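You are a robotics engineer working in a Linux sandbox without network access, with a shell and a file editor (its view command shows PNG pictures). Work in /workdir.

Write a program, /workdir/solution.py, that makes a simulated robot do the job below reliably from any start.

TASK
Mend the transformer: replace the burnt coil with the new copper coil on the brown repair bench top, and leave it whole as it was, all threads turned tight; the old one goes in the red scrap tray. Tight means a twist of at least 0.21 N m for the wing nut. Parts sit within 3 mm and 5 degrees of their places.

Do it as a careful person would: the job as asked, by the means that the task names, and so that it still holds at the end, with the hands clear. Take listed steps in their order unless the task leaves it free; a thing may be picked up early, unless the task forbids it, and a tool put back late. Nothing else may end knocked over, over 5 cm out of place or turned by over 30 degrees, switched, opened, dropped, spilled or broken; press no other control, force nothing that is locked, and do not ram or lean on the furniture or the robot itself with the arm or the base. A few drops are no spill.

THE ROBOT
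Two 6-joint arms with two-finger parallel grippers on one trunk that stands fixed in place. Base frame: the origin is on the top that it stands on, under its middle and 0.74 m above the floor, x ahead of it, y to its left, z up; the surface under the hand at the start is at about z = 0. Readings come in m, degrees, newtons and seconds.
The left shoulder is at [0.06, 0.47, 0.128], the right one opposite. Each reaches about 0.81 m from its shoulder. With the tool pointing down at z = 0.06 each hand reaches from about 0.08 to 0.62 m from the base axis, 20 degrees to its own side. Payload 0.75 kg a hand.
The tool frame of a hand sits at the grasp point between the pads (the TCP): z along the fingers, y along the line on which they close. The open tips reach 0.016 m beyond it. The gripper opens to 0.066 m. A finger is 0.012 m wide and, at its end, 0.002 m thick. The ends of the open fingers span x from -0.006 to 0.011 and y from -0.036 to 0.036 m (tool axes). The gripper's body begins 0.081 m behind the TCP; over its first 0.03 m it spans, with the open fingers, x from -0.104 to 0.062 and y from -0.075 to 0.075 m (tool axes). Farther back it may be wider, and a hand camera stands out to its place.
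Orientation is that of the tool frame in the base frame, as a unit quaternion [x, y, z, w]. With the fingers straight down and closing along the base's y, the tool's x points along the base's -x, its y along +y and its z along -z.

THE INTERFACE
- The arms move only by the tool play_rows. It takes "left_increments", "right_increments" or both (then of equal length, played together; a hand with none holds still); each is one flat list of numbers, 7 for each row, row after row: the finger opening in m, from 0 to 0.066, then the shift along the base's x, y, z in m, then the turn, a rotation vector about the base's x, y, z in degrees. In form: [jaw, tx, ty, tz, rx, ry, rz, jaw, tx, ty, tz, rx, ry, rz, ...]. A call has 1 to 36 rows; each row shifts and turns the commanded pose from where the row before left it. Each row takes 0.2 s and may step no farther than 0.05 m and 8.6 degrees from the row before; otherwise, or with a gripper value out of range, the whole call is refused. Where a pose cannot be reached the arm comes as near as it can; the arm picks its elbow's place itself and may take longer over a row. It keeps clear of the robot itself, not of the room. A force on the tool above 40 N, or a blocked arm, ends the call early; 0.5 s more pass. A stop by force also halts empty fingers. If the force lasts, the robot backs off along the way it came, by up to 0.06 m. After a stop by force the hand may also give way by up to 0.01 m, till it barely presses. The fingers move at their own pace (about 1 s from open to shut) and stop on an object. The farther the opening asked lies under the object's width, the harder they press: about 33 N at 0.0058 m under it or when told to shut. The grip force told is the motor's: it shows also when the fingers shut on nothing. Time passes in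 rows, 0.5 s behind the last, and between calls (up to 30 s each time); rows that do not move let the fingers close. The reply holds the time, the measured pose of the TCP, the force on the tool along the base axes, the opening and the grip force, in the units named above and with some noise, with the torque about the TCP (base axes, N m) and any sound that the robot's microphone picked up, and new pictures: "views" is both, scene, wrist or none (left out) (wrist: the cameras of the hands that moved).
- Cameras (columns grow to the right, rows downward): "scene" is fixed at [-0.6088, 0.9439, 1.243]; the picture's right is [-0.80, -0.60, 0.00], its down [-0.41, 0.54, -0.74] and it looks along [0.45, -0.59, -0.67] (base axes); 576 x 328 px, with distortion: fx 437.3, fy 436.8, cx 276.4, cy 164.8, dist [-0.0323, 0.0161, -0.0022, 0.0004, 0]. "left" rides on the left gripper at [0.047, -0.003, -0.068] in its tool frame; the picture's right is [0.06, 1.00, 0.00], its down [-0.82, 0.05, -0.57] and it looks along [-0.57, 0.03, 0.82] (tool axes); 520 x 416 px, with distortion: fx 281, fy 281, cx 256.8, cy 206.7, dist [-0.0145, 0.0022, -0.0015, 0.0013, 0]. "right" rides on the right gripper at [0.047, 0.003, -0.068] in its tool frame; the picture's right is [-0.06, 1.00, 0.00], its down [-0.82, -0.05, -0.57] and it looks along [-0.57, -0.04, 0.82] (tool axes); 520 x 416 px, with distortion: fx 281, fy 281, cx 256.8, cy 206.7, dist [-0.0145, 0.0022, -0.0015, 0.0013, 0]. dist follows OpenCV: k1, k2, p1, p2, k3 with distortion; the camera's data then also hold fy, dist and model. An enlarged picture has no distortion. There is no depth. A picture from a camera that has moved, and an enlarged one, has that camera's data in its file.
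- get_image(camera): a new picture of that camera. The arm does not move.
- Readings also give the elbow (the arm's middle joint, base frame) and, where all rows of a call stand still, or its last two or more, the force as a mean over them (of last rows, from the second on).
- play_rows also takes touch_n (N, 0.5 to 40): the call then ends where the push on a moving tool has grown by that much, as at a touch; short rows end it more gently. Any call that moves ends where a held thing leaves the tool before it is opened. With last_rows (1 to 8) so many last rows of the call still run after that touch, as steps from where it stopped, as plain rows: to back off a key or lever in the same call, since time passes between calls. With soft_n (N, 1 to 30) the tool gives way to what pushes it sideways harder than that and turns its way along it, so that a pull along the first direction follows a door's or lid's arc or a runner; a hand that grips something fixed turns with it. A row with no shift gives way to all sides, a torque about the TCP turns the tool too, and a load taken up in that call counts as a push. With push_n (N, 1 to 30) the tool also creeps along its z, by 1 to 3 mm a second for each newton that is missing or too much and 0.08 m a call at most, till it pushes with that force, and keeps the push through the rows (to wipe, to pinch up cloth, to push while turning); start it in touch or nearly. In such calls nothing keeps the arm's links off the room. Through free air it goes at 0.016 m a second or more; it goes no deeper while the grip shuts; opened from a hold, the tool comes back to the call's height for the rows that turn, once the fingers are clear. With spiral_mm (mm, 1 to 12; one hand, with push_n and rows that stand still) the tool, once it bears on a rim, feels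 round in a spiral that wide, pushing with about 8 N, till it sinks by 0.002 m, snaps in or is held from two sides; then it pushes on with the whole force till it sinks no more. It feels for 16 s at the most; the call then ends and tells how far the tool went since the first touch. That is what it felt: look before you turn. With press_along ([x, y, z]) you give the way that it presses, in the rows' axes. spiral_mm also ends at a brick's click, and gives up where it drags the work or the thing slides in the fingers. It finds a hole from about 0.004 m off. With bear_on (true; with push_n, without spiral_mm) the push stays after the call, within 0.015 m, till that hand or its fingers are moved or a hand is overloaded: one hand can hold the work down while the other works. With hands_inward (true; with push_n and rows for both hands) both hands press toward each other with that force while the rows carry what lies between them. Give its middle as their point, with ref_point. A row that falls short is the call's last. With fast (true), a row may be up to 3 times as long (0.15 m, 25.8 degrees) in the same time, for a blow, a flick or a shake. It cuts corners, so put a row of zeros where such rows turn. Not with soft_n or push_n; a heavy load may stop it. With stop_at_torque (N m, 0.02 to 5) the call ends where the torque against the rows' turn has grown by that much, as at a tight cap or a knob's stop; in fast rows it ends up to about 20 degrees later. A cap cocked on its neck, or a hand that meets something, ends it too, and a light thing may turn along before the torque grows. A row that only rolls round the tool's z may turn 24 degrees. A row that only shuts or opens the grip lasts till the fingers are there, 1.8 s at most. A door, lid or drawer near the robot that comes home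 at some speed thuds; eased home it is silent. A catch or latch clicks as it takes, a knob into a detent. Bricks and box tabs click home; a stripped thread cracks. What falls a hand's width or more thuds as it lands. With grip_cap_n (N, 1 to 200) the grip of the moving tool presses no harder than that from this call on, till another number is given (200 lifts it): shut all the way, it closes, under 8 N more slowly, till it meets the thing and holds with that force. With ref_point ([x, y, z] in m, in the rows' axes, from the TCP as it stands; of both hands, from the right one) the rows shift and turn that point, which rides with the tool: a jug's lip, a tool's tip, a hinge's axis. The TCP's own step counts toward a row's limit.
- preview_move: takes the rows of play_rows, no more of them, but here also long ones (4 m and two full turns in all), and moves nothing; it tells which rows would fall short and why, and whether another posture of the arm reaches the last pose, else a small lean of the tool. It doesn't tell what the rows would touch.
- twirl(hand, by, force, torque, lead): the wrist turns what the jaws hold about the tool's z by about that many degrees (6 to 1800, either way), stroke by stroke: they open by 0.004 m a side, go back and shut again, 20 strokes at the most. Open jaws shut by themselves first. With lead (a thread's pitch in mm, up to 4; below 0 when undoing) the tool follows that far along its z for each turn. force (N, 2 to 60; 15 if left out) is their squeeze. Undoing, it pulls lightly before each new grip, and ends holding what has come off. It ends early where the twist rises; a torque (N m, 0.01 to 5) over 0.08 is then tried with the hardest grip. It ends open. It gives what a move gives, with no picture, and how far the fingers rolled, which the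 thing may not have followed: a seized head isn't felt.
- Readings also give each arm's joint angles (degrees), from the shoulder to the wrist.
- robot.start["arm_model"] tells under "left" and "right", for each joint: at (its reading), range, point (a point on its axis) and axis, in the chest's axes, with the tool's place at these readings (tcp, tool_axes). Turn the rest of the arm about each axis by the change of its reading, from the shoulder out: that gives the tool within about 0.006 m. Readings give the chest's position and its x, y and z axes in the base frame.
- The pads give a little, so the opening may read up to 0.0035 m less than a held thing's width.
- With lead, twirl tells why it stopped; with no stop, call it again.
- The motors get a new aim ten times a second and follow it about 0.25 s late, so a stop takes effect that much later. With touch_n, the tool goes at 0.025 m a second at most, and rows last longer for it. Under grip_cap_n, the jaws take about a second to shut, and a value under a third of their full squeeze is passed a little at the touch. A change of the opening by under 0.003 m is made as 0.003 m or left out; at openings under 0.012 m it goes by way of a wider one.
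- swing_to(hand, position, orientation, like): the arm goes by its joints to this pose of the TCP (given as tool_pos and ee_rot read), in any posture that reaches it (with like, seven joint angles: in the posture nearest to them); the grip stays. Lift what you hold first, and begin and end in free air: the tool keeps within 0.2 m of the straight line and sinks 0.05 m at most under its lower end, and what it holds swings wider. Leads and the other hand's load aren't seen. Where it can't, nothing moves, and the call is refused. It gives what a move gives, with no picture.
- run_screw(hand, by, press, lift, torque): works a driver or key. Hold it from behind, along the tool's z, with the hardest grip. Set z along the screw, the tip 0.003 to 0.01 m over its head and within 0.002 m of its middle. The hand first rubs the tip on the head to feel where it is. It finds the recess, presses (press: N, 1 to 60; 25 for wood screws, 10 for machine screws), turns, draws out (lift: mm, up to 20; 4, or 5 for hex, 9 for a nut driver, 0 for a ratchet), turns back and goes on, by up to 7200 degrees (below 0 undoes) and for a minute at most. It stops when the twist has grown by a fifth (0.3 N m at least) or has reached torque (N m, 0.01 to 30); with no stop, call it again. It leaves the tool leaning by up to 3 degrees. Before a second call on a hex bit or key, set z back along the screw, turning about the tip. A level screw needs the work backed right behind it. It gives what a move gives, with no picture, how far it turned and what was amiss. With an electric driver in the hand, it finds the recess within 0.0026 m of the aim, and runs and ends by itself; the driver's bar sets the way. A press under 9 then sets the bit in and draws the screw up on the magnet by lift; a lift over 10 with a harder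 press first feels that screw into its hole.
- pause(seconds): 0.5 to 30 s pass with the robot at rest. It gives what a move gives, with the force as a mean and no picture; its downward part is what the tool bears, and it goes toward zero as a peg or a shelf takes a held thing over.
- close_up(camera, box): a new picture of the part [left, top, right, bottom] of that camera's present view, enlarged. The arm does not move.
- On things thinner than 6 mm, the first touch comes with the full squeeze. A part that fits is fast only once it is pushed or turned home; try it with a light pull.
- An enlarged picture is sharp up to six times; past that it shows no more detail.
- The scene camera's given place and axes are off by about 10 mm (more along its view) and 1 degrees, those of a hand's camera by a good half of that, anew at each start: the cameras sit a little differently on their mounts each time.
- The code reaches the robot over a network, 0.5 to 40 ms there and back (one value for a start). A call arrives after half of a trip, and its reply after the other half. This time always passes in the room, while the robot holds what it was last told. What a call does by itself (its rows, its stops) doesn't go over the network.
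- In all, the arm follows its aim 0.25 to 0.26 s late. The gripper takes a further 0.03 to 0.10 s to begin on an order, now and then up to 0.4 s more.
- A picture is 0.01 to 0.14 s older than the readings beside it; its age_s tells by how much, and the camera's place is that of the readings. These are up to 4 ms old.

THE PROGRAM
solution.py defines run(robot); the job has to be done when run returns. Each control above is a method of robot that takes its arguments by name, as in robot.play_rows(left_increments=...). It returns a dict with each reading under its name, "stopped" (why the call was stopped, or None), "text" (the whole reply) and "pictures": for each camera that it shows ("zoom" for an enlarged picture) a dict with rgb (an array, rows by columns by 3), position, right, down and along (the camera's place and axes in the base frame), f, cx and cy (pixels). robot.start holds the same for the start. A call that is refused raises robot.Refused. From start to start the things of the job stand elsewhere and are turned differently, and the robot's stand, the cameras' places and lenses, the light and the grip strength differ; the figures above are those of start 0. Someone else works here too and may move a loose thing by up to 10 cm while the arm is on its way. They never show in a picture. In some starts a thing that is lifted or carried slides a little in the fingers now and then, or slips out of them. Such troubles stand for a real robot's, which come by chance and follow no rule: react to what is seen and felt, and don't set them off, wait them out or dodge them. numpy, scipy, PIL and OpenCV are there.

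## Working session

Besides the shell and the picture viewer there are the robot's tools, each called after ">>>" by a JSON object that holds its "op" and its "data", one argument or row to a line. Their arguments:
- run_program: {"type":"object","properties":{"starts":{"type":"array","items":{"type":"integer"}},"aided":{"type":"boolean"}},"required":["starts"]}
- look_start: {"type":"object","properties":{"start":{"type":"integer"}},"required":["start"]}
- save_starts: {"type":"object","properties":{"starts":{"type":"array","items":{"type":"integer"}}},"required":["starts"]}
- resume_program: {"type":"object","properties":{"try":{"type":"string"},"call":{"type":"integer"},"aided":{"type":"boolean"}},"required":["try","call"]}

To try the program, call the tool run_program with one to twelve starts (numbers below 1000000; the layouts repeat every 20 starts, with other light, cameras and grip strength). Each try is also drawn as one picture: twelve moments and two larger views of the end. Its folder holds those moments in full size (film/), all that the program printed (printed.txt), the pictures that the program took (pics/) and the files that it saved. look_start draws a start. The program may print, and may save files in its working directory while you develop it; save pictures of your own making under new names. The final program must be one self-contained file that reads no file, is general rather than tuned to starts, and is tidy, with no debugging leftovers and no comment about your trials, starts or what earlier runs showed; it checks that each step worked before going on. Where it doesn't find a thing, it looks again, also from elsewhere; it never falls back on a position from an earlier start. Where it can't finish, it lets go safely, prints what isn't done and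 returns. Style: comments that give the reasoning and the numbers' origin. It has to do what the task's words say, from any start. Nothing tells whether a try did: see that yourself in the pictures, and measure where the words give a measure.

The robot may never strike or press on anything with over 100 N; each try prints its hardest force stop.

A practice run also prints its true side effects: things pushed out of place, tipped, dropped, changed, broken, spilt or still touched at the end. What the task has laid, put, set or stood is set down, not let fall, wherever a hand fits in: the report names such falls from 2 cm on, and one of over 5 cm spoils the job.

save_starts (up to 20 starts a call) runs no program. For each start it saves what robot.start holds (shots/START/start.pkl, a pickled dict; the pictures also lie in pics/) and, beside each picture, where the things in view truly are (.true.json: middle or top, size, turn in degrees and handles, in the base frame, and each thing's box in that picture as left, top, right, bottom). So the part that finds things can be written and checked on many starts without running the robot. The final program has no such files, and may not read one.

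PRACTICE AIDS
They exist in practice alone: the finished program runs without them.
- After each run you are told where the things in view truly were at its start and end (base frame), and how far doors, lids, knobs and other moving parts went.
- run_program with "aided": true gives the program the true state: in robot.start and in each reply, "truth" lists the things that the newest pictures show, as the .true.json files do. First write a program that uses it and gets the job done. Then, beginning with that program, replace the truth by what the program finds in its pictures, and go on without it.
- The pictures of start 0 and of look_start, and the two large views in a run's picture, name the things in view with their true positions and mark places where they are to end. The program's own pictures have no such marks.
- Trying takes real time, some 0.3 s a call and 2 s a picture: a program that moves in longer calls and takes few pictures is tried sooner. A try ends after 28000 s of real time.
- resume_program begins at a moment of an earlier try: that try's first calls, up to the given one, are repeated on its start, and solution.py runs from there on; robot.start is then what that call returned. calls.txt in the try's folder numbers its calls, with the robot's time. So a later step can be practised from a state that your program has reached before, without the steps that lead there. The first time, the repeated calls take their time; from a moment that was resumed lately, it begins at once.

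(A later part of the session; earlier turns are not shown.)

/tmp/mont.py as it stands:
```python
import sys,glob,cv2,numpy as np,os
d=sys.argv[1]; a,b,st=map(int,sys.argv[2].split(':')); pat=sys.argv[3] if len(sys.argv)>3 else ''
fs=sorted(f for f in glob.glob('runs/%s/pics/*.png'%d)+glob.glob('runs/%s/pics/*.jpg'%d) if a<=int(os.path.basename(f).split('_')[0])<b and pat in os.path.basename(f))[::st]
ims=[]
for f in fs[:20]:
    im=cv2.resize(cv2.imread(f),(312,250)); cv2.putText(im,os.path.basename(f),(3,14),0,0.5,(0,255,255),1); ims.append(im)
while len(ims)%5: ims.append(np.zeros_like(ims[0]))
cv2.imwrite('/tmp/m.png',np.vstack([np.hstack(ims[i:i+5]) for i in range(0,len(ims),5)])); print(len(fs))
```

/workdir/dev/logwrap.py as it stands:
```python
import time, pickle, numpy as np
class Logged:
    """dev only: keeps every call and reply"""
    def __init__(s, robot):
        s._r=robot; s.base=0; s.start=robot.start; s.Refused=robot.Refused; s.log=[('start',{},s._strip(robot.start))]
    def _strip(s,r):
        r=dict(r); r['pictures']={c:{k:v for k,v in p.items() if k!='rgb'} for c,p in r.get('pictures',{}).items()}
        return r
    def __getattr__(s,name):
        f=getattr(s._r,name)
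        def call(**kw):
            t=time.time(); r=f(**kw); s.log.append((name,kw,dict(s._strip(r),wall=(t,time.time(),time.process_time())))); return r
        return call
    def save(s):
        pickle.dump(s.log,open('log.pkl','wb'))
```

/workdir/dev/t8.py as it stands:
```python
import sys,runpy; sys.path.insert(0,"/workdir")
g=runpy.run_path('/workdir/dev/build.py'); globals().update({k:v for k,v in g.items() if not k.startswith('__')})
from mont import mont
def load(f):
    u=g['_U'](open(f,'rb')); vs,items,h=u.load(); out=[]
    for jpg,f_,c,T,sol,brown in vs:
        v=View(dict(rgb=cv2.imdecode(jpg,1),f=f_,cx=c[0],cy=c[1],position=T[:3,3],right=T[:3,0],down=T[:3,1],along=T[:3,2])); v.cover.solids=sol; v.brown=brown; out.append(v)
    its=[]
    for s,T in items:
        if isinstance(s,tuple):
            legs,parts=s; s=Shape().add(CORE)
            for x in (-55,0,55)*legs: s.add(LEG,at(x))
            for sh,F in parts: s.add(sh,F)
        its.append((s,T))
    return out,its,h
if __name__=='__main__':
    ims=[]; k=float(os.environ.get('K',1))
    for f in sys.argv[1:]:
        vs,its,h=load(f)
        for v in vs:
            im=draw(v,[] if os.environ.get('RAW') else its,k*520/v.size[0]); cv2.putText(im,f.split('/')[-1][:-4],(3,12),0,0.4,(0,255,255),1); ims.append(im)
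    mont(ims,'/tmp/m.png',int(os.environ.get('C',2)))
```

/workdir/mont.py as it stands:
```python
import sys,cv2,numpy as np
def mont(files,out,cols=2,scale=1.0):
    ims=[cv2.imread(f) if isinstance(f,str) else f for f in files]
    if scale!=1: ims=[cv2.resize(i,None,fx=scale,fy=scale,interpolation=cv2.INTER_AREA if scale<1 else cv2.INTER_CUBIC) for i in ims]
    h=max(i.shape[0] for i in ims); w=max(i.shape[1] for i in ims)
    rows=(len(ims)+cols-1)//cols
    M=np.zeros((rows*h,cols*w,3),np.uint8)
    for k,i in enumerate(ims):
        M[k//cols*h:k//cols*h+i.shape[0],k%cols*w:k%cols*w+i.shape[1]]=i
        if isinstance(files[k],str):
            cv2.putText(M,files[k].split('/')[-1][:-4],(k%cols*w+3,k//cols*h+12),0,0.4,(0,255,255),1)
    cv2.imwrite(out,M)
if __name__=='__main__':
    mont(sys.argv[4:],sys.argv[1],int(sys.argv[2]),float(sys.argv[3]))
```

>>> {"op": "run_program", "data": {
  "starts": [1,2,5,7,9,12,16],
  "aided": true
}}

```text
start 1: the program ran to its end; ended at 1278 s after 736 calls; force stops 0; side effects: none; picture: runs/068_start1/film.png
truly, at the start (base frame, m): copper coil middle [0.255, 0.065, 0.056], turned -90.0 degrees; copper coil middle [0.2, -0.216, 0.03], turned -18.0 degrees; copper coil middle [0.255, -0.045, 0.056], turned -90.0 degrees; clamp channel middle [0.255, 0.01, 0.093], turned -90.0 degrees; wing nut middle [0.255, 0.096, 0.107], turned -90.0 degrees; wing nut middle [0.255, -0.076, 0.107], turned -90.0 degrees; burnt coil middle [0.255, 0.01, 0.056], turned -90.0 degrees; red scrap tray top [0.285, 0.285, 0.004], turned -90.0 degrees; transformer core middle [0.255, 0.01, 0.057], turned -90.0 degrees; leaflet middle [0.508, 0.052, 0.133], turned -94.0 degrees; red scrap tray middle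 [0.285, 0.285, 0.015], turned -90.0 degrees; yellow wound tooth middle [-0.015, -0.25, 0.034], turned -84.0 degrees
truly, at the end (base frame, m): copper coil middle [0.255, 0.065, 0.056], turned -90.0 degrees; copper coil middle [0.2, -0.216, 0.03], turned -18.0 degrees; copper coil middle [0.255, -0.045, 0.056], turned -90.0 degrees; laminated bar middle [0.255, 0.01, 0.088], turned -90.0 degrees; clamp channel middle [0.255, 0.01, 0.094], turned -90.0 degrees; wing nut middle [0.112, 0.115, 0.009], turned -171.0 degrees; wing nut middle [0.1, -0.12, 0.009], turned -7.0 degrees; burnt coil middle [0.255, 0.01, 0.056], turned -90.0 degrees; red scrap tray top [0.285, 0.285, 0.004], turned -90.0 degrees; transformer core middle [0.255, 0.01, 0.057], turned -90.0 degrees; leaflet middle [0.508, 0.052, 0.133], turned -94.0 degrees; yellow wound tooth middle [-0.015, -0.25, 0.034], turned -84.0 degrees; red scrap tray middle [0.285, 0.285, 0.015], turned -90.0 degrees
step 6 Failed('too many mishaps')

start 2: the program ran to its end; ended at 1025 s after 727 calls; force stops 0; side effects: none; picture: runs/068_start2/film.png
truly, at the start (base frame, m): copper coil middle [0.155, 0.015, 0.056], turned -90.0 degrees; copper coil middle [0.077, -0.316, 0.03], turned -47.0 degrees; copper coil middle [0.155, -0.095, 0.056], turned -90.0 degrees; laminated bar middle [0.155, -0.04, 0.088], turned -90.0 degrees; clamp channel middle [0.155, -0.04, 0.093], turned -90.0 degrees; wing nut middle [0.155, 0.046, 0.107], turned -90.0 degrees; wing nut middle [0.155, -0.126, 0.107], turned -90.0 degrees; burnt coil middle [0.155, -0.04, 0.056], turned -90.0 degrees; red scrap tray top [0.185, 0.235, 0.004], turned -90.0 degrees; leaflet middle [0.4, -0.2, 0.133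], turned -76.0 degrees; transformer core middle [0.155, -0.04, 0.057], turned -90.0 degrees; red scrap tray middle [0.185, 0.235, 0.015], turned -90.0 degrees
truly, at the end (base frame, m): copper coil middle [0.155, 0.015, 0.056], turned -90.0 degrees; copper coil middle [0.155, -0.04, 0.056], turned -90.0 degrees; copper coil middle [0.155, -0.095, 0.056], turned -90.0 degrees; laminated bar middle [0.154, -0.04, 0.088], turned -89.0 degrees; clamp channel middle [0.259, -0.028, 0.006], turned -84.0 degrees; wing nut middle [0.043, 0.179, 0.009], turned 178.0 degrees; wing nut middle [-0.016, -0.201, 0.009], turned 7.0 degrees; burnt coil middle [0.183, 0.24, 0.034], turned -61.0 degrees; red scrap tray top [0.185, 0.235, 0.004], turned -90.0 degrees; transformer core middle [0.155, -0.04, 0.057], turned -90.0 degrees; red scrap tray middle [0.185, 0.235, 0.015], turned -90.0 degrees; leaflet middle [0.413, -0.202, 0.133], turned -80.0 degrees; yellow wound tooth middle [-0.115, -0.3, 0.034], turned -84.0 degrees
step 9 Failed('no hand can get at the clamp channel')

start 5: the program ran to its end; ended at 695 s after 460 calls; force stops 1, the hardest at 40 N; side effects: none; picture: runs/068_start5/film.png
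truly, at the start (base frame, m): copper coil middle [0.205, 0.065, 0.056], turned -90.0 degrees; copper coil middle [0.317, -0.06, 0.03], turned -166.0 degrees; copper coil middle [0.205, -0.045, 0.056], turned -90.0 degrees; laminated bar middle [0.205, 0.01, 0.088], turned -90.0 degrees; clamp channel middle [0.205, 0.01, 0.093], turned -90.0 degrees; wing nut middle [0.205, 0.096, 0.107], turned -90.0 degrees; wing nut middle [0.205, -0.076, 0.107], turned -90.0 degrees; burnt coil middle [0.205, 0.01, 0.056], turned -90.0 degrees; red scrap tray top [0.235, 0.285, 0.004], turned -90.0 degrees; transformer core middle [0.205, 0.01, 0.057], turned -90.0 degrees; leaflet middle [0.482, -0.03, 0.133], turned -83.0 degrees; red scrap tray middle [0.235, 0.285, 0.015], turned -90.0 degrees
truly, at the end (base frame, m): copper coil middle [0.205, 0.065, 0.056], turned -90.0 degrees; copper coil middle [0.317, -0.06, 0.03], turned -166.0 degrees; copper coil middle [0.205, -0.045, 0.056], turned -90.0 degrees; laminated bar middle [0.205, 0.01, 0.088], turned -90.0 degrees; clamp channel middle [0.205, 0.011, 0.094], turned -90.0 degrees; wing nut middle [0.076, 0.154, 0.009], turned -179.0 degrees; wing nut middle [0.107, -0.157, 0.009], turned -7.0 degrees; burnt coil middle [0.205, 0.01, 0.056], turned -90.0 degrees; red scrap tray top [0.235, 0.285, 0.004], turned -90.0 degrees; transformer core middle [0.205, 0.01, 0.057], turned -90.0 degrees; yellow wound tooth middle [-0.065, -0.25, 0.034], turned -84.0 degrees; red scrap tray middle [0.235, 0.285, 0.015], turned -90.0 degrees; leaflet middle [0.482, -0.03, 0.133], turned -83.0 degrees
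step 4 Failed('no hand can get at the clamp channel')

start 7: the program ran to its end; ended at 1600 s after 902 calls; force stops 5, the hardest at 61 N; side effects: trafo yoke was dropped, not set down; trafo clamp was dropped, not set down; picture: runs/068_start7/film.png
truly, at the start (base frame, m): copper coil middle [0.205, 0.015, 0.056], turned -90.0 degrees; copper coil middle [0.097, -0.31, 0.03], turned 82.0 degrees; copper coil middle [0.205, -0.095, 0.056], turned -90.0 degrees; laminated bar middle [0.205, -0.04, 0.088], turned -90.0 degrees; clamp channel middle [0.205, -0.04, 0.093], turned -90.0 degrees; wing nut middle [0.205, 0.046, 0.107], turned -90.0 degrees; wing nut middle [0.205, -0.126, 0.107], turned -90.0 degrees; burnt coil middle [0.205, -0.04, 0.056], turned -90.0 degrees; red scrap tray top [0.235, 0.235, 0.004], turned -90.0 degrees; leaflet middle [0.436, -0.092, 0.133], turned -101.0 degrees; transformer core middle [0.205, -0.04, 0.057], turned -90.0 degrees; red scrap tray middle [0.235, 0.235, 0.015], turned -90.0 degrees
truly, at the end (base frame, m): copper coil middle [0.205, 0.015, 0.056], turned -90.0 degrees; copper coil middle [0.205, -0.04, 0.056], turned 90.0 degrees; copper coil middle [0.205, -0.095, 0.056], turned -90.0 degrees; laminated bar middle [0.206, -0.04, 0.088], turned -90.0 degrees; clamp channel middle [0.118, -0.174, 0.006], turned -99.0 degrees; wing nut middle [0.075, -0.18, 0.009], turned -24.0 degrees; burnt coil middle [0.237, 0.236, 0.034], turned -54.0 degrees; red scrap tray top [0.235, 0.235, 0.004], turned -90.0 degrees; transformer core middle [0.205, -0.04, 0.057], turned -90.0 degrees; yellow wound tooth middle [-0.065, -0.3, 0.034], turned -84.0 degrees; red scrap tray middle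 [0.235, 0.235, 0.015], turned -90.0 degrees; leaflet middle [0.436, -0.092, 0.133], turned -101.0 degrees
step 9 Failed('too many mishaps')

start 9: the program ran to its end; ended at 575 s after 392 calls; force stops 0; side effects: none; picture: runs/068_start9/film.png
truly, at the start (base frame, m): copper coil middle [0.105, -0.035, 0.056], turned -90.0 degrees; copper coil middle [-0.174, -0.218, 0.03], turned -142.0 degrees; copper coil middle [0.105, -0.145, 0.056], turned -90.0 degrees; laminated bar middle [0.105, -0.09, 0.088], turned -90.0 degrees; clamp channel middle [0.105, -0.09, 0.093], turned -90.0 degrees; wing nut middle [0.105, -0.004, 0.107], turned -90.0 degrees; wing nut middle [0.105, -0.176, 0.107], turned -90.0 degrees; burnt coil middle [0.105, -0.09, 0.056], turned -90.0 degrees; red scrap tray top [0.135, 0.185, 0.004], turned -90.0 degrees; leaflet middle [0.383, -0.009, 0.133], turned -79.0 degrees
truly, at the end (base frame, m): copper coil middle [0.105, -0.035, 0.056], turned -90.0 degrees; copper coil middle [-0.174, -0.218, 0.03], turned -142.0 degrees; copper coil middle [0.105, -0.145, 0.056], turned -90.0 degrees; laminated bar middle [0.105, -0.09, 0.088], turned -90.0 degrees; clamp channel middle [0.105, -0.089, 0.094], turned -90.0 degrees; wing nut middle [0.203, -0.261, 0.009], turned -35.0 degrees; wing nut middle [-0.035, -0.17, 0.009], turned 17.0 degrees; burnt coil middle [0.105, -0.09, 0.056], turned -90.0 degrees; red scrap tray top [0.135, 0.185, 0.004], turned -90.0 degrees; transformer core middle [0.105, -0.09, 0.057], turned -90.0 degrees; red scrap tray middle [0.135, 0.185, 0.015], turned -90.0 degrees; leaflet middle [0.383, -0.009, 0.133], turned -79.0 degrees; yellow wound tooth middle [-0.165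, -0.35, 0.034], turned -84.0 degrees
step 4 Failed('the way of the left hand is blocked')

start 12: the program ran to its end; ended at 737 s after 437 calls; force stops 0; side effects: none; picture: runs/068_start12/film.png
truly, at the start (base frame, m): copper coil middle [0.255, 0.115, 0.056], turned -90.0 degrees; copper coil middle [0.018, -0.11, 0.03], turned 168.0 degrees; copper coil middle [0.255, 0.005, 0.056], turned -90.0 degrees; clamp channel middle [0.255, 0.06, 0.093], turned -90.0 degrees; wing nut middle [0.255, -0.026, 0.107], turned -90.0 degrees; burnt coil middle [0.255, 0.06, 0.056], turned -90.0 degrees; red scrap tray top [0.285, 0.335, 0.004], turned -90.0 degrees; red scrap tray middle [0.285, 0.335, 0.015], turned -90.0 degrees; leaflet middle [0.484, 0.09, 0.133], turned -86.0 degrees; transformer core middle [0.255, 0.06, 0.057], turned -90.0 degrees
truly, at the end (base frame, m): copper coil middle [0.255, 0.115, 0.056], turned -90.0 degrees; copper coil middle [0.018, -0.11, 0.03], turned 168.0 degrees; copper coil middle [0.255, 0.005, 0.056], turned -90.0 degrees; laminated bar middle [0.255, 0.06, 0.088], turned -90.0 degrees; clamp channel middle [0.255, 0.059, 0.094], turned -90.0 degrees; wing nut middle [0.113, 0.119, 0.009], turned -168.0 degrees; wing nut middle [0.153, -0.126, 0.009], turned -14.0 degrees; burnt coil middle [0.255, 0.06, 0.056], turned -90.0 degrees; red scrap tray top [0.285, 0.335, 0.004], turned -90.0 degrees; red scrap tray middle [0.285, 0.335, 0.015], turned -90.0 degrees; yellow wound tooth middle [-0.015, -0.2, 0.034], turned -84.0 degrees; leaflet middle [0.484, 0.09, 0.133], turned -86.0 degrees; transformer core middle [0.255, 0.06, 0.057], turned -90.0 degrees
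step 4 Failed('the clamp channel is nowhere to be seen')

start 16: the program ran to its end; ended at 773 s after 502 calls; force stops 0; side effects: none; picture: runs/068_start16/film.png
truly, at the start (base frame, m): copper coil middle [0.105, -0.035, 0.056], turned -90.0 degrees; copper coil middle [0.004, -0.237, 0.03], turned -86.0 degrees; copper coil middle [0.105, -0.145, 0.056], turned -90.0 degrees; clamp channel middle [0.105, -0.09, 0.093], turned -90.0 degrees; wing nut middle [0.105, -0.004, 0.107], turned -90.0 degrees; wing nut middle [0.105, -0.176, 0.107], turned -90.0 degrees; burnt coil middle [0.105, -0.09, 0.056], turned -90.0 degrees; red scrap tray top [0.135, 0.185, 0.004], turned -90.0 degrees; leaflet middle [0.307, -0.207, 0.133], turned -95.0 degrees; transformer core middle [0.105, -0.09, 0.057], turned -90.0 degrees
truly, at the end (base frame, m): 
step 8 Failed('no hand can get at the laminated bar')
```

```bash
cd /workdir; cp dev/old/r052/solution.py solution.py; for s in 5 9 12; do echo "== $s"; sed -n '/checkpoint 03/,$p' runs/068_start$s/notes.txt | cut -c1-190 | grep -v "dip from\| fly \|core 0\|^  *File\|^    [a-z^]" | head -34; done
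```

```text
== 5
[302 445] == checkpoint 03 call 302
[303 445] plan clamp channel #0 1.5 left False twist -16 tilt 0 lean 0
[307 452]    see clamp channel 0.74 n492 (1) [-0.09 -0.26 -0.51 -0.14 -0.11  0.08] off seat [ 0.26 -0.1  -0.51  0.11 -0.14  0.08]
[310 454]    see clamp channel 0.74 n510 (1) [ 0.   -0.43  0.09  0.25  0.03  0.01] off seat [ 0.68 -0.1  -0.42  0.09  0.11  0.08]
[316 463] gripped clamp channel None 0.0349 26.5 [-0.04 -0.22 -1.35  0.1  -0.1   0.13]
[317 466] DROP clamp channel core frame [  0.94  -0.74 119.84   0.02  -0.01   0.19]
[319 468] GRIP 0.0428 0.0
[319 468] MISHAP Missing lay_aside ['clamp channel']
[328 482] strangers [[0.038, 0.002, 0.003]]
[343 502] ENDED out of reach
[363 514] ENDED out of reach
[364 514]    spot clamp channel 0.69 n360 [152.13  37.41  24.91  69.5   69.99  68.41] [0.68 0.63]
[364 514]    spot clamp channel 0.68 n361 [153.25  36.57  22.67  69.38  70.25  67.46] [0.69 0.65]
[364 514] LOCATED clamp channel False [152.13  37.41  24.91 -70.17  69.69 -69.43] was [194.98   9.8  119.89   0.12  -0.36 -89.55]
[364 514] NO PLAN [  952.32   953.41   986.05   999.23 23533.61 23540.35 23882.01 23889.45]
[367 549] plan clamp channel #0 53.8 right [0.   0.12 0.  ] twist -76 tilt 25 lean 116
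[371 554]    see clamp channel 0.59 n977 (1) [ 0.17 -0.53 -0.18  1.69  1.2   1.26]
[381 572] ENDED stopped in row 12 (right hand): the force on the tool passed its limit at 40 N (the readings are from after the stop); the commanded pose is now the measured one
[382 573] pushed [-1.41 35.15 -1.53 -3.1   0.09 -0.95] [-0.7 -2.2  0. ]
[384 577] MISHAP Missing lay_aside ['clamp channel']
[395 598]    perched 0.64 n926 [-24.58   0.    87.9    0.85  -0.26  -0.04]
[395 598] LOCATED clamp channel False [194.92  36.18  87.39   0.58  -0.99 -89.68] was [152.73  44.21  25.35 -76.69  76.68 -65.34]
[396 598] plan clamp channel #0 1.5 left False twist -17 tilt 1 lean 0
[400 611]    see clamp channel 0.70 n567 (1) [  0.18 -23.58  -0.18  -0.04   0.57   0.29]
[407 619]    see clamp channel 0.72 n531 (1) [-0.13 -0.98  0.73  0.67  0.18 -0.04]
[424 643] UNSETTLED None [ 0.14 -1.19 -2.58  1.27  0.07  0.24] [ 0.15  0.05 -0.91 -0.12  0.16  0.39  0.06  0.   -0.42 -0.26  0.1   0.  ]
[424 643] gripped clamp channel None 0.0497 0.0 [ 0.25  0.97  4.99 -1.56  0.01 -0.05]
[427 646] MISHAP Missing lay_aside ['clamp channel']
[436 661] strangers [[0.038, 0.004, 0.003], [0.189, -0.172, 0.003]]
[457 695] ENDED out of reach
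[458 695]    spot clamp channel 0.72 n357 [156.98  31.55  16.31  70.9   72.8   64.43] [0.66]
[458 695] LOCATED clamp channel False [156.98  31.55  16.31 -73.87  71.94 -70.03] was [194.96  11.61  87.94   0.49   0.1  -89.44]
[458 695] NO PLAN [ 1018.85  1045.47  1733.19  1780.81 23354.69 23360.07 23916.79 23936.3 ]
[458 695] NO PLAN [180.51 195.21 334.29 349.   379.64 577.25 606.84 607.71]
== 9
[322 485] == checkpoint 03 call 322
[323 485] plan clamp channel #0 1.7 right False twist 7 tilt 0 lean 0
[327 491]    see clamp channel 0.81 n485 (1) [ 0.04  0.51 -0.27 -0.13 -0.01  0.04] off seat [-0.51  0.04 -0.27  0.01 -0.12  0.04]
[330 493]    see clamp channel 0.80 n510 (1) [ 0.03 -0.12 -0.13  0.12  0.06  0.01] off seat [-0.39  0.07 -0.4  -0.05 -0.    0.05]
[334 500] gripped clamp channel None 0.0348 26.4 [ 0.53  0.3   0.5   0.38 -0.62  0.04]
[335 502] ENDED stopped in row 6 (right hand): the held thing left the tool; the commanded pose is now the measured one
[336 503] GRIP 0.0264 0.1
[336 503] MISHAP Missing lay_aside ['clamp channel']
[345 518]    spot clamp channel 0.80 n42 [126.3   13.88  -8.2   -5.32   4.52  88.35] []
[345 518] strangers [[0.052, 0.004, 0.003], [0.11, 0.068, 0.003]]
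[366 562] ENDED out of reach
[367 563] STOPPED out of reach
[379 566] ENDED out of reach
[380 567] STOPPED out of reach
[390 573] ENDED out of reach
[391 574] STOPPED out of reach
[392 575] Traceback (most recent call last):
    ~~~~~~~~~^^^^^^^^^^^
    ~~~~~~~~~~~^^^^^^^^^^^^^^^^^^^^^^^^^^^^^^^^^^^^^^^^^^^^
    T = next((T for T, _ in (self.search(part, pose(p, near)) for p in places) if T is not None), None)
    T = next((T for T, _ in (self.search(part, pose(p, near)) for p in places) if T is not None), None)
                            ^^^^^^^^^^^^^^^^^^^^^^^^^^^^^^^^^^^^^^^^^^^^^^^^^^
    T = next((T for T, _ in (self.search(part, pose(p, near)) for p in places) if T is not None), None)
                             ~~~~~~~~~~~^^^^^^^^^^^^^^^^^^^^^
                  ~~~~~~~~~~~^^^^^^^^^^^^^
    ~~~~~~~~^^^^^^^^^^^^^^^^^^^^^^^^^^^^^^^^^^^^^^^^^^^^^^^^^^^^^^^^^^^^^^^^^^^^^^^^^^^
<run_path>.Failed: the way of the left hand is blocked

== 12
[309 444] == checkpoint 03 call 309
[310 444] plan clamp channel #0 1.5 left False twist -26 tilt 0 lean 0
[314 451]    see clamp channel 0.79 n491 (1) [ 0.05 -0.7  -0.76 -0.09  0.04 -0.  ] off seat [ 0.7   0.07 -0.76 -0.04 -0.09 -0.  ]
[318 455]    see clamp channel 0.78 n518 (1) [ 0.    0.18 -0.14 -0.16  0.02 -0.05] off seat [ 0.52  0.07 -0.9  -0.06 -0.25 -0.05]
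[322 461] gripped clamp channel None 0.0347 27.4 [ 0.02  0.6  -0.04 -0.17 -0.32  0.12]
[323 463] DROP clamp channel core frame [  0.93   0.2  114.45  -0.01  -0.66   0.09]
[325 465] GRIP 0.0428 0.1
[325 465] MISHAP Missing lay_aside ['clamp channel']
[334 480] strangers []
[364 538]    spot clamp channel 0.61 n101 [-213.14  -30.62   -3.      5.34    3.38   88.83] [0.31 0.22]
[364 538] strangers [[0.38, 0.334, 0.003], [0.063, -0.36, 0.003]]
[416 666] strangers [[0.238, 0.255, 0.003], [0.258, 0.428, 0.003]]
[428 706]    spot clamp channel 0.67 n386 [350.37 357.43  17.53  64.58  64.    68.85] [0.53]
[428 706]    spot clamp channel 0.73 n123 [213.46  90.34 -10.37 105.35  49.71  88.89] []
[437 737] Traceback (most recent call last):
    ~~~~~~~~~^^^^^^^^^^^
    ~~~~~~~~~~~^^^^^^^^^^^^^^^^^^^^^^^^^^^^^^^^^^^^^^^^^^^^
<run_path>.Failed: the clamp channel is nowhere to be seen
```

```bash
cd /workdir; diff dev/old/r052/p5_job.py dev/p5_job.py | sed -n '/credible\|Bar and channel/,+8p' | head -30; sed -n '/def perched/,/return found/p' dev/old/r052/p5_job.py; sed -n '/def tint/,/^$/p;/def wood/,/^$/p' dev/p2_vision.py; ls runs/068_start5/*search* runs/068_start9/*search* runs/068_start12/*search*
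```

```text
>             # Bar and channel are of much the same shape, but only the bar is far less yellow than the bench.
>             P = apply(T, part.centre + np.outer(np.linspace(-0.07, 0.07, 15), [1, 0, 0]))
>             P = P[view.shows(P)]
>             return len(P) > 0 and (view.tint(P)[1] < -0.1) == (part.shape is BAR)
407,408c437,439
<         # The transformer is full of edges, so all the views have to match at once.
<         match, found = 0.55, None
---
>         # The transformer is full of edges, so all the views have to match at once. A pose that hides half of the
<             if fit.match > match and fit.count > 500 and any(self.credible(part, fit.T, view) for view in views):
<                 match, found = fit.match, fit.T
---
>             score = (fit.match - 0.4) * np.sqrt(fit.count) * (fit.match > 0.55 and fit.count > 500)
>             if score > best and any(self.credible(part, fit.T, view) for view in views):
>                 best, found = score, fit.T
414c446
<             if match > 0.7:
---
    def perched(self, part, views, near):
        """The pose of a part that has fallen from near into its seat or, at any slant, on the transformer's top."""
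        for view in views:
            view.cover = Shape().add(view.cover).add(self.assembly(), self.core(), edges=False)
        # A long part can only roll about its length there; a coil can hang on a leg any way.
        if part.long:
            top, steps = 88, [(0, 0), (0, 18), (0, -18)]
            turns = [(roll, 0) for roll in (0, 30, -30, 60, -60, 90, -90)]
        else:
            top, steps = 70, [(0, 0), (25, 0), (-25, 0)]
            turns = [(0, 0)] + [(a * turn, b * turn) for turn in (25, 55, 90)
                                for a, b in ((0, 1), (0, -1), (1, 0), (-1, 0))]
        guesses = [self.core() @ part.seat] + [level(near) @ at(*step, top) @ part.lying(np.radians([*turn, 0]))
                                               for step in steps for turn in turns]
        spread = np.r_[9 * MM, 9 * MM, 8 * MM, 13 * DEG, 4 * DEG if part.long else 13 * DEG, 6 * DEG]
        # The transformer is full of edges, so all the views have to match at once.
        match, found = 0.55, None
        for T in guesses:
            fit = Fit(part.shape, views, T, spread_along(level(near), spread), apply(T, part.centre)).search()
            if fit.match > match and fit.count > 500 and any(self.credible(part, fit.T, view) for view in views):
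                match, found = fit.match, fit.T
                note(self, '   perched %.2f n%d' % (fit.match, fit.count), mmdeg(gap(np.eye(4), inv(self.core()) @ fit.T)))  #dev
            if match > 0.7:
                break
        return found
    def wood(self):
        """The colour of the bench in this picture; a plain brown if too little of it shows."""
        redness, doubt = self.brown
        samples = self.colour[self.regions[1] & (np.abs(self.colour[..., 0] - redness) < doubt)]
        return np.median(samples, 0) if len(samples) > 2000 else np.array([redness, 0.27, 4.9])

    def tint(self, P):
        """How much redder, yellower and brighter than the bench the points P are, whatever the light."""
        return np.median(self.sample(self.colour - self.wood, P), 0)

runs/068_start12/v0334_search.pkl
runs/068_start12/v0374_search.pkl
runs/068_start12/v0385_search.pkl
runs/068_start12/v0428_search.pkl
runs/068_start12/v0437_search.pkl
runs/068_start5/v0328_search.pkl
runs/068_start5/v0364_search.pkl
runs/068_start5/v0395_search.pkl
runs/068_start5/v0436_search.pkl
runs/068_start5/v0458_search.pkl
runs/068_start9/v0345_search.pkl
```

```bash
cd /workdir; RAW=1 C=3 K=0.8 python3 dev/t8.py runs/068_start5/v0328_search.pkl runs/068_start9/v0345_search.pkl runs/068_start12/v0334_search.pkl
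```

```text
(no output)
```

View /tmp/m.png

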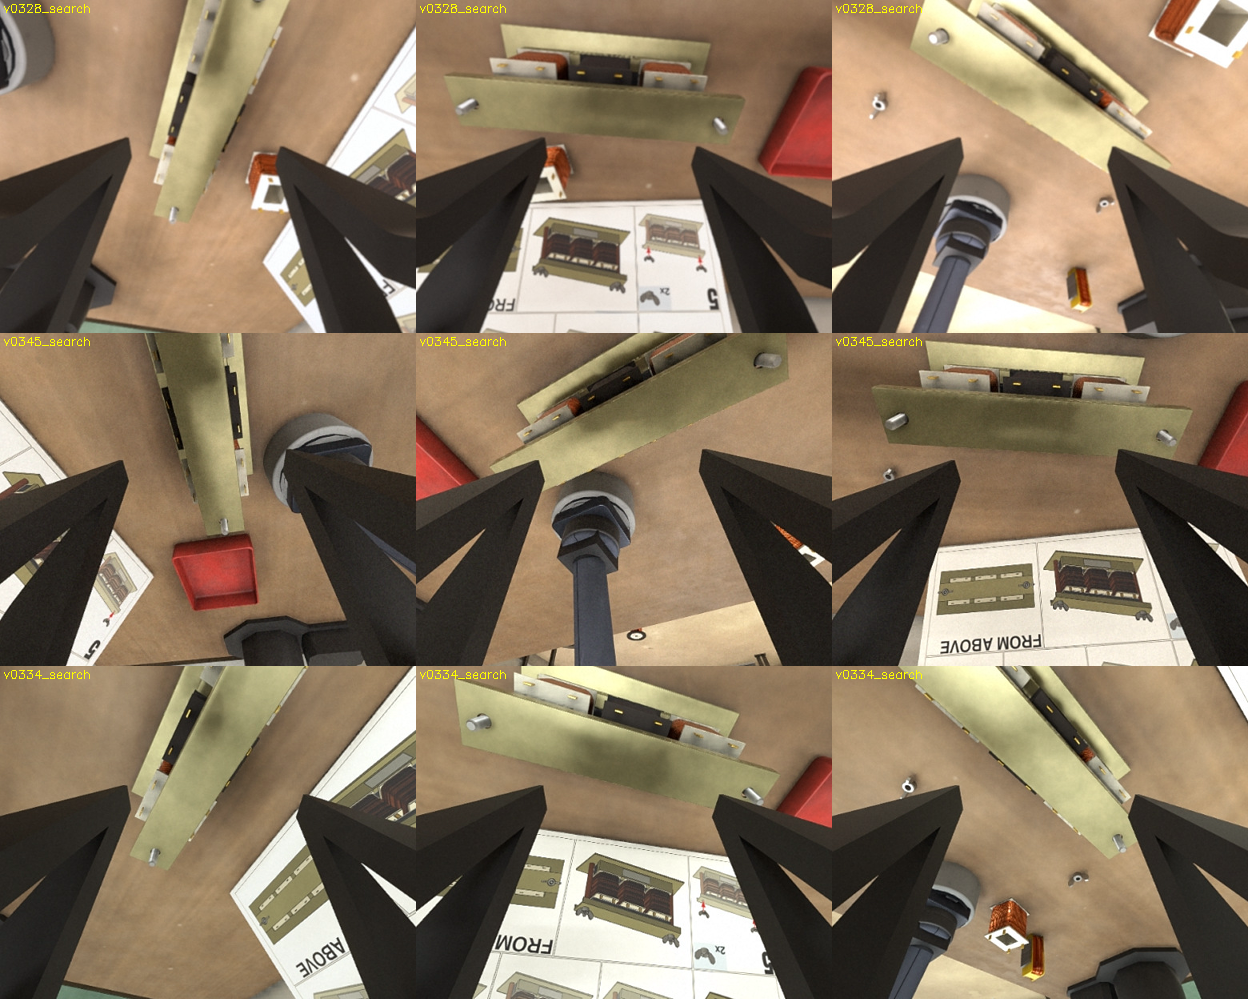

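```bash
cd /workdir; for s in 2 16; do echo "== $s"; sed -n '/checkpoint 03/,$p' runs/068_start$s/notes.txt | grep "DROP\|LOCATED\|MISHAP\|PLAN\|ENDED\|checkpoint\|pushed\|strangers" | cut -c1-170 | head -40; done; echo == 1;  sed -n '/checkpoint 03/,$p' runs/068_start1/notes.txt | grep "DROP\|LOCATED\|PLAN\|ENDED\|checkpoint\|pushed" | cut -c1-170 | head -12
```

```text
== 2
[320 478] == checkpoint 03 call 320
[343 507] DROP clamp channel core frame [133.84 -99.01 137.95  -0.09   1.12   6.21]
[345 509] MISHAP Missing lay_aside ['clamp channel']
[354 523] LOCATED clamp channel False [  12.19 -177.8     2.75  -10.05    6.64  -84.14] was [  57.29 -172.75  137.68    0.84    0.82  -84.29]
[354 523] == checkpoint 04 call 354
[372 558] DROP laminated bar core frame [ 161.53 -222.92  140.67   -0.61    1.09   19.54]
[374 560] MISHAP Missing lay_aside ['laminated bar']
[383 574] LOCATED laminated bar False [ -62.75 -199.09   -5.07    3.63    0.28  -70.81] was [ -64.35 -198.67  138.89    0.57    1.16  -70.72]
[383 574] == checkpoint 05 call 383
[402 600] DROP burnt coil core frame [  3.11   1.39 116.76   0.6   -0.62   0.  ]
[404 602] MISHAP Missing scrap ['burnt coil']
[415 624] LOCATED burnt coil False [159.82 -39.27  71.55  28.    26.83 -86.98] was [161.22 -42.88 117.92  -0.03  -1.32 -90.13]
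[433 647] MISHAP Crooked scrap ['']
[486 708] == checkpoint 06 call 486
[507 728] MISHAP Crooked install ['']
[537 764] DROP new coil core frame [ 230.89  -29.53   33.09   -0.03    0.44 -133.41]
[539 766] MISHAP Missing install ['new coil']
[548 782] LOCATED new coil False [ 129.54 -266.98    0.7    -0.09    0.83  136.35] was [ 129.88 -269.2    32.34   -0.57   -0.61  136.53]
[586 833] == checkpoint 07 call 586
[602 856] DROP laminated bar core frame [  1.65   0.05 128.24   0.53   0.16  45.01]
[604 858] MISHAP Missing install ['laminated bar']
[613 875] LOCATED laminated bar True [160.68 -41.85  83.82  -0.26  -0.4  -45.11] was [160.27 -40.03 129.59   0.86  -0.51 -45.04]
[694 976] == checkpoint 08 call 694
[716 1006] DROP clamp channel core frame [  0.61   2.78 134.49   0.32  -0.49  45.48]
[718 1008] MISHAP Missing install ['clamp channel']
[727 1025] LOCATED clamp channel False [264.79 -23.61  -2.41   1.19  -2.87 -84.33] was [162.64 -38.52 133.88  -0.03  -0.79 -44.62]
[727 1025] NO PLAN [269.32 273.42 274.11 275.52 277.94 278.07 279.53 279.63]
[727 1025] NO PLAN [137.89 146.9  152.07 158.93 161.81 164.69 173.85 173.94]
    c.persist(*step[1:]); c.step+=1; checkpoint(c,'%02d'%k)
== 16
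[318 491] == checkpoint 03 call 318
[336 514] DROP clamp channel core frame [ 84.5  -26.06 138.67  -0.15   1.67   3.82]
[338 516] MISHAP Missing lay_aside ['clamp channel']
[347 530] LOCATED clamp channel False [  33.39 -181.86    1.57   -8.69   -4.71  -77.98] was [  78.44 -174.27  139.21    1.22    1.57  -85.7 ]
[347 530] == checkpoint 04 call 347
[366 564] DROP laminated bar core frame [  88.36 -105.56  138.98   -0.32    1.12   22.36]
[368 566] MISHAP Missing lay_aside ['laminated bar']
[377 580] LOCATED laminated bar False [  47.26 -174.84   10.74  -76.77   56.87  -65.88] was [  -0.68 -176.89  139.44    0.64    1.17  -67.11]
[377 580] == checkpoint 05 call 377
[394 623] DROP burnt coil core frame [ 0.46 -0.05 28.58  0.18 -0.01 -0.08]
[396 625] MISHAP Missing scrap ['burnt coil']
[407 647] LOCATED burnt coil True [105.37 -88.98  25.43  -0.7    0.54 -89.63] was [105.8  -91.59  38.44  -0.63  -1.08 -89.75]
[443 694] == checkpoint 06 call 443
[456 710] DROP new coil core frame [ 143.17 -117.12   32.03   -0.79   -0.14 -154.83]
[458 712] MISHAP Missing install ['new coil']
[467 727] LOCATED new coil False [  -9.65 -233.82    0.5    -0.17    0.31  115.76] was [ -10.56 -232.2    32.29    0.56   -0.44  115.61]
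[502 773] == checkpoint 07 call 502
[502 773] NO PLAN [ 750.16  780.99 1486.47 1556.27 4277.89 4336.73 4409.72 4417.86]
[502 773] NO PLAN [393.71 410.2  413.68 433.28 450.49 451.11 451.12 455.81]
    c.persist(*step[1:]); c.step+=1; checkpoint(c,'%02d'%k)
== 1
[309 458] == checkpoint 03 call 309
[324 477] DROP clamp channel core frame [  0.97   0.06 119.74   0.2   -0.25   0.07]
[375 596] LOCATED clamp channel False [336.53 306.9  -43.2  -93.94  54.38 -87.72] was [258.37  11.25 124.47  -0.3   -0.86 -89.59]
[375 596] == checkpoint 04 call 375
[419 692] LOCATED laminated bar False [245.54 293.86 -10.28  -1.42  -0.16 -89.64] was [258.28  13.14  79.62   0.07  -0.09 -89.72]
[419 692] == checkpoint 05 call 419
    c.persist(*step[1:]); c.step+=1; checkpoint(c,'%02d'%k)
```

```bash
cd /workdir; sed -n '/checkpoint 03/,$p' runs/068_start7/notes.txt | grep "DROP\|LOCATED\|MISHAP\|PLAN\|ENDED\|checkpoint\|pushed\|strangers\|UNSETT" | cut -c1-150 | head -70; echo; grep -l "held thing left" runs/*/notes.txt | while read f; do grep -B3 "held thing left" $f | grep -q DROP || echo $f $(grep -A3 "held thing left" $f | grep -o "MISHAP.*" | tr '\n' ' '); done | cut -c1-200
```

```text
[312 467] == checkpoint 03 call 312
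[333 491] DROP clamp channel core frame [ 16.69  -6.13 139.63   0.14   1.39   0.01]
[335 493] MISHAP Missing lay_aside ['clamp channel']
[344 507] LOCATED clamp channel False [145.99 -52.89  -3.96   7.87  -9.98 -93.14] was [196.02 -56.11 141.35   1.55   1.34 -89.5 ]
[344 507] == checkpoint 04 call 344
[366 543] DROP laminated bar core frame [ 156.27 -205.77  141.54   -0.09    0.61   12.57]
[368 545] MISHAP Missing lay_aside ['laminated bar']
[377 558] LOCATED laminated bar False [  -6.3  -195.41   -3.01    2.04    3.04  -78.71] was [  -3.95 -197.03  143.6     0.68    1.    -77.12]
[377 558] == checkpoint 05 call 377
[397 585] DROP burnt coil core frame [  3.28   1.52 118.06   0.45  -0.93   0.03]
[399 587] MISHAP Missing scrap ['burnt coil']
[410 608] LOCATED burnt coil False [202.23 -38.64  70.63  27.9   27.44 -86.45] was [203.68 -43.23 124.63  -0.8   -1.74 -89.78]
[430 634] MISHAP Crooked scrap ['']
[481 693] == checkpoint 06 call 481
[495 710] DROP new coil core frame [ 268.22 -108.24   33.08    0.13    0.21  172.06]
[497 712] MISHAP Missing install ['new coil']
[506 726] LOCATED new coil False [  92.47 -312.89   -2.11   -4.15    7.8    80.89] was [  94.45 -306.79   32.03    0.2    -0.02   82.42]
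[540 772] == checkpoint 07 call 540
[558 797] DROP laminated bar core frame [ 84.87 -26.33 136.61   0.22   0.46  45.03]
[560 799] MISHAP Missing install ['laminated bar']
[569 816] LOCATED laminated bar False [ 117.25 -143.46    7.12   -0.17    3.5   -16.28] was [ 175.66 -120.95  137.9     0.67    0.33  -44.66]
[621 891] == checkpoint 08 call 621
[621 891] NO PLAN [524.64 526.7  532.09 542.83 549.11 565.96 569.53 575.2 ]
[629 917] ENDED stopped in row 6 (left hand): the force on the tool passed its limit at 47 N (the readings are from after the stop); the commanded pos
[631 920] MISHAP Missing install ['clamp channel']
[642 942] LOCATED clamp channel False [130.94 -57.74  -7.62   0.63  -0.5  -95.82] was [142.35 -63.78  -8.02   7.52 -27.95 -98.06]
[642 942] NO PLAN [1062.42 1071.5  1078.16 1087.29 1110.48 1118.27 1151.91 1159.65]
[654 991] pushed [ -9.02 -80.73  -0.3    0.02   0.17   0.24] [ 0.5  0.4 -0.8]
[656 994] MISHAP Missing install ['clamp channel']
[667 1016] LOCATED clamp channel False [129.75 -67.64  -7.34  -0.56  -0.59 -97.37] was [ 132.95 -141.03  -17.33    1.     -1.56  -96.39]
[667 1016] NO PLAN [1096.74 1112.52 1145.9  1150.8  1161.63 1184.51 1190.46 1192.25]
[680 1065] pushed [ -9.94 -80.22   1.1   -0.03   0.2    0.23] [ 1.  -5.3  0.7]
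[682 1068] MISHAP Missing install ['clamp channel']
[693 1090] LOCATED clamp channel False [129.49 -67.95  -6.75  -1.83   0.53 -97.36] was [ 124.19 -150.4    -8.49   -3.22    2.41  -97.95]
[693 1090] NO PLAN [1232.4  1238.97 1248.19 1311.13 1319.77 1326.87 1327.51 1355.78]
[706 1139] pushed [-10.71 -80.57  -0.83   0.17   0.19   0.17] [-0.7 -4.4 -1. ]
[708 1142] MISHAP Missing install ['clamp channel']
[719 1163] LOCATED clamp channel False [129.61 -67.68  -6.41  -1.78   0.17 -97.36] was [ 124.42 -150.9   -11.19   -2.87    2.48  -97.63]
[719 1163] NO PLAN [1153.79 1169.57 1240.04 1241.4  1249.14 1255.78 1283.71 1284.46]
[733 1212] pushed [-11.73 -80.28  -0.71   0.05   0.01   0.08] [ 0.2 -1.  -0.2]
[735 1215] MISHAP Missing install ['clamp channel']
[746 1236] LOCATED clamp channel False [129.82 -67.22  -6.15  -1.22  -0.82 -97.31] was [ 123.59 -150.29  -10.87   -2.89    2.6   -97.45]
[746 1236] NO PLAN [1066.07 1079.26 1081.85 1095.   1123.52 1131.31 1153.94 1161.68]
[761 1285] pushed [-10.15 -79.98   0.17  -0.07   0.02  -0.05] [ 1.4  7.3 -1.2]
[763 1289] MISHAP Missing install ['clamp channel']
[774 1310] LOCATED clamp channel False [ 123.66 -115.65   -5.5    -0.12    1.44  -96.26] was [ 119.56 -147.3    -0.42   -1.01   -1.43  -98.32]
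[784 1335] ENDED stopped in row 4 (right hand): the force on the tool passed its limit at 47 N (the readings are from after the stop); the commanded p
[788 1339] MISHAP Missing install ['clamp channel']
[798 1360] LOCATED clamp channel False [ 124.24 -114.96   -6.46    2.2     0.29  -96.16] was [ 121.93 -106.16   -3.29    0.05   -0.06  -95.99]
[815 1393] ENDED stopped in row 4 (right hand): the force on the tool passed its limit at 40 N (the readings are from after the stop); the commanded p
[816 1394] UNSETTLED stopped in row 4 (right hand): the force on the tool passed its limit at 40 N (the readings are from after the stop); the command
[819 1398] MISHAP Missing install ['clamp channel']
[828 1413] LOCATED clamp channel False [ 124.04 -115.03   -6.02    0.47    1.26  -96.27] was [ 119.72 -127.43   -2.09   -0.18    0.5   -96.01]
[828 1413] NO PLAN [123.24 139.82 164.13 228.25 235.87 273.12 315.65 407.17]
[840 1458] pushed [ -9.78 -81.13  -1.42  -0.36  -0.06  -0.36] [-0.8 -2.9 -1.7]
[842 1461] MISHAP Missing install ['clamp channel']
[851 1478] LOCATED clamp channel False [ 114.7  -176.49   -6.07    0.9     1.63  -99.15] was [ 113.06 -192.6    -3.47   -6.29    3.06  -96.98]
[860 1502] ENDED stopped in row 4 (right hand): the force on the tool passed its limit at 53 N (the readings are from after the stop); the commanded p
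[864 1506] MISHAP Missing install ['clamp channel']
[873 1520] LOCATED clamp channel False [ 115.17 -175.45   -6.08    1.37    0.14  -99.09] was [ 115.72 -169.31   -9.37   -0.14    0.12  -98.86]
[883 1545] ENDED stopped in row 3 (right hand): the force on the tool passed its limit at 61 N (the readings are from after the stop); the commanded p
[887 1549] MISHAP Missing install ['clamp channel']
[896 1565] LOCATED clamp channel False [ 114.6  -175.23   -5.92   -1.21    2.51  -99.17] was [ 115.39 -170.76   -8.65   -0.25    0.22  -98.78]
[896 1565] NO PLAN [133.92 134.25 137.59 138.72 149.62 154.64 157.19 172.94]
[902 1600] MISHAP Missing install ['clamp channel']
    c.persist(*step[1:]); c.step+=1; checkpoint(c,'%02d'%k)

runs/033_start18/notes.txt MISHAP Slipped scrap ['']
runs/033_start4/notes.txt MISHAP Slipped install ['']
runs/036_start17/notes.txt MISHAP Slipped install ['']
runs/036_start6/notes.txt MISHAP Slipped scrap ['']
runs/042_start21/notes.txt MISHAP Missing scrap ['burnt coil']
runs/044_start13/notes.txt MISHAP Missing dropstep ['right wing nut']
runs/044_start14/notes.txt MISHAP Missing dropstep ['right wing nut']
runs/044_start5/notes.txt MISHAP Missing dropstep ['right wing nut']
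runs/044_start8/notes.txt MISHAP Missing dropstep ['right wing nut']
runs/046_start10/notes.txt MISHAP Missing install ['new coil'] MISHAP Missing install ['clamp channel']
runs/047_start4/notes.txt MISHAP Missing install ['clamp channel']
runs/047_start9/notes.txt MISHAP Missing lay_aside ['clamp channel'] MISHAP Missing lay_aside ['clamp channel'] MISHAP Missing install ['clamp channel']
runs/051_start124/notes.txt MISHAP Missing install ['new coil']
runs/056_start17/notes.txt MISHAP Missing lay_aside ['laminated bar']
runs/063_start8/notes.txt MISHAP Missing lay_aside ['laminated bar'] MISHAP Missing lay_aside ['laminated bar']
runs/068_start9/notes.txt MISHAP Missing lay_aside ['clamp channel']
```

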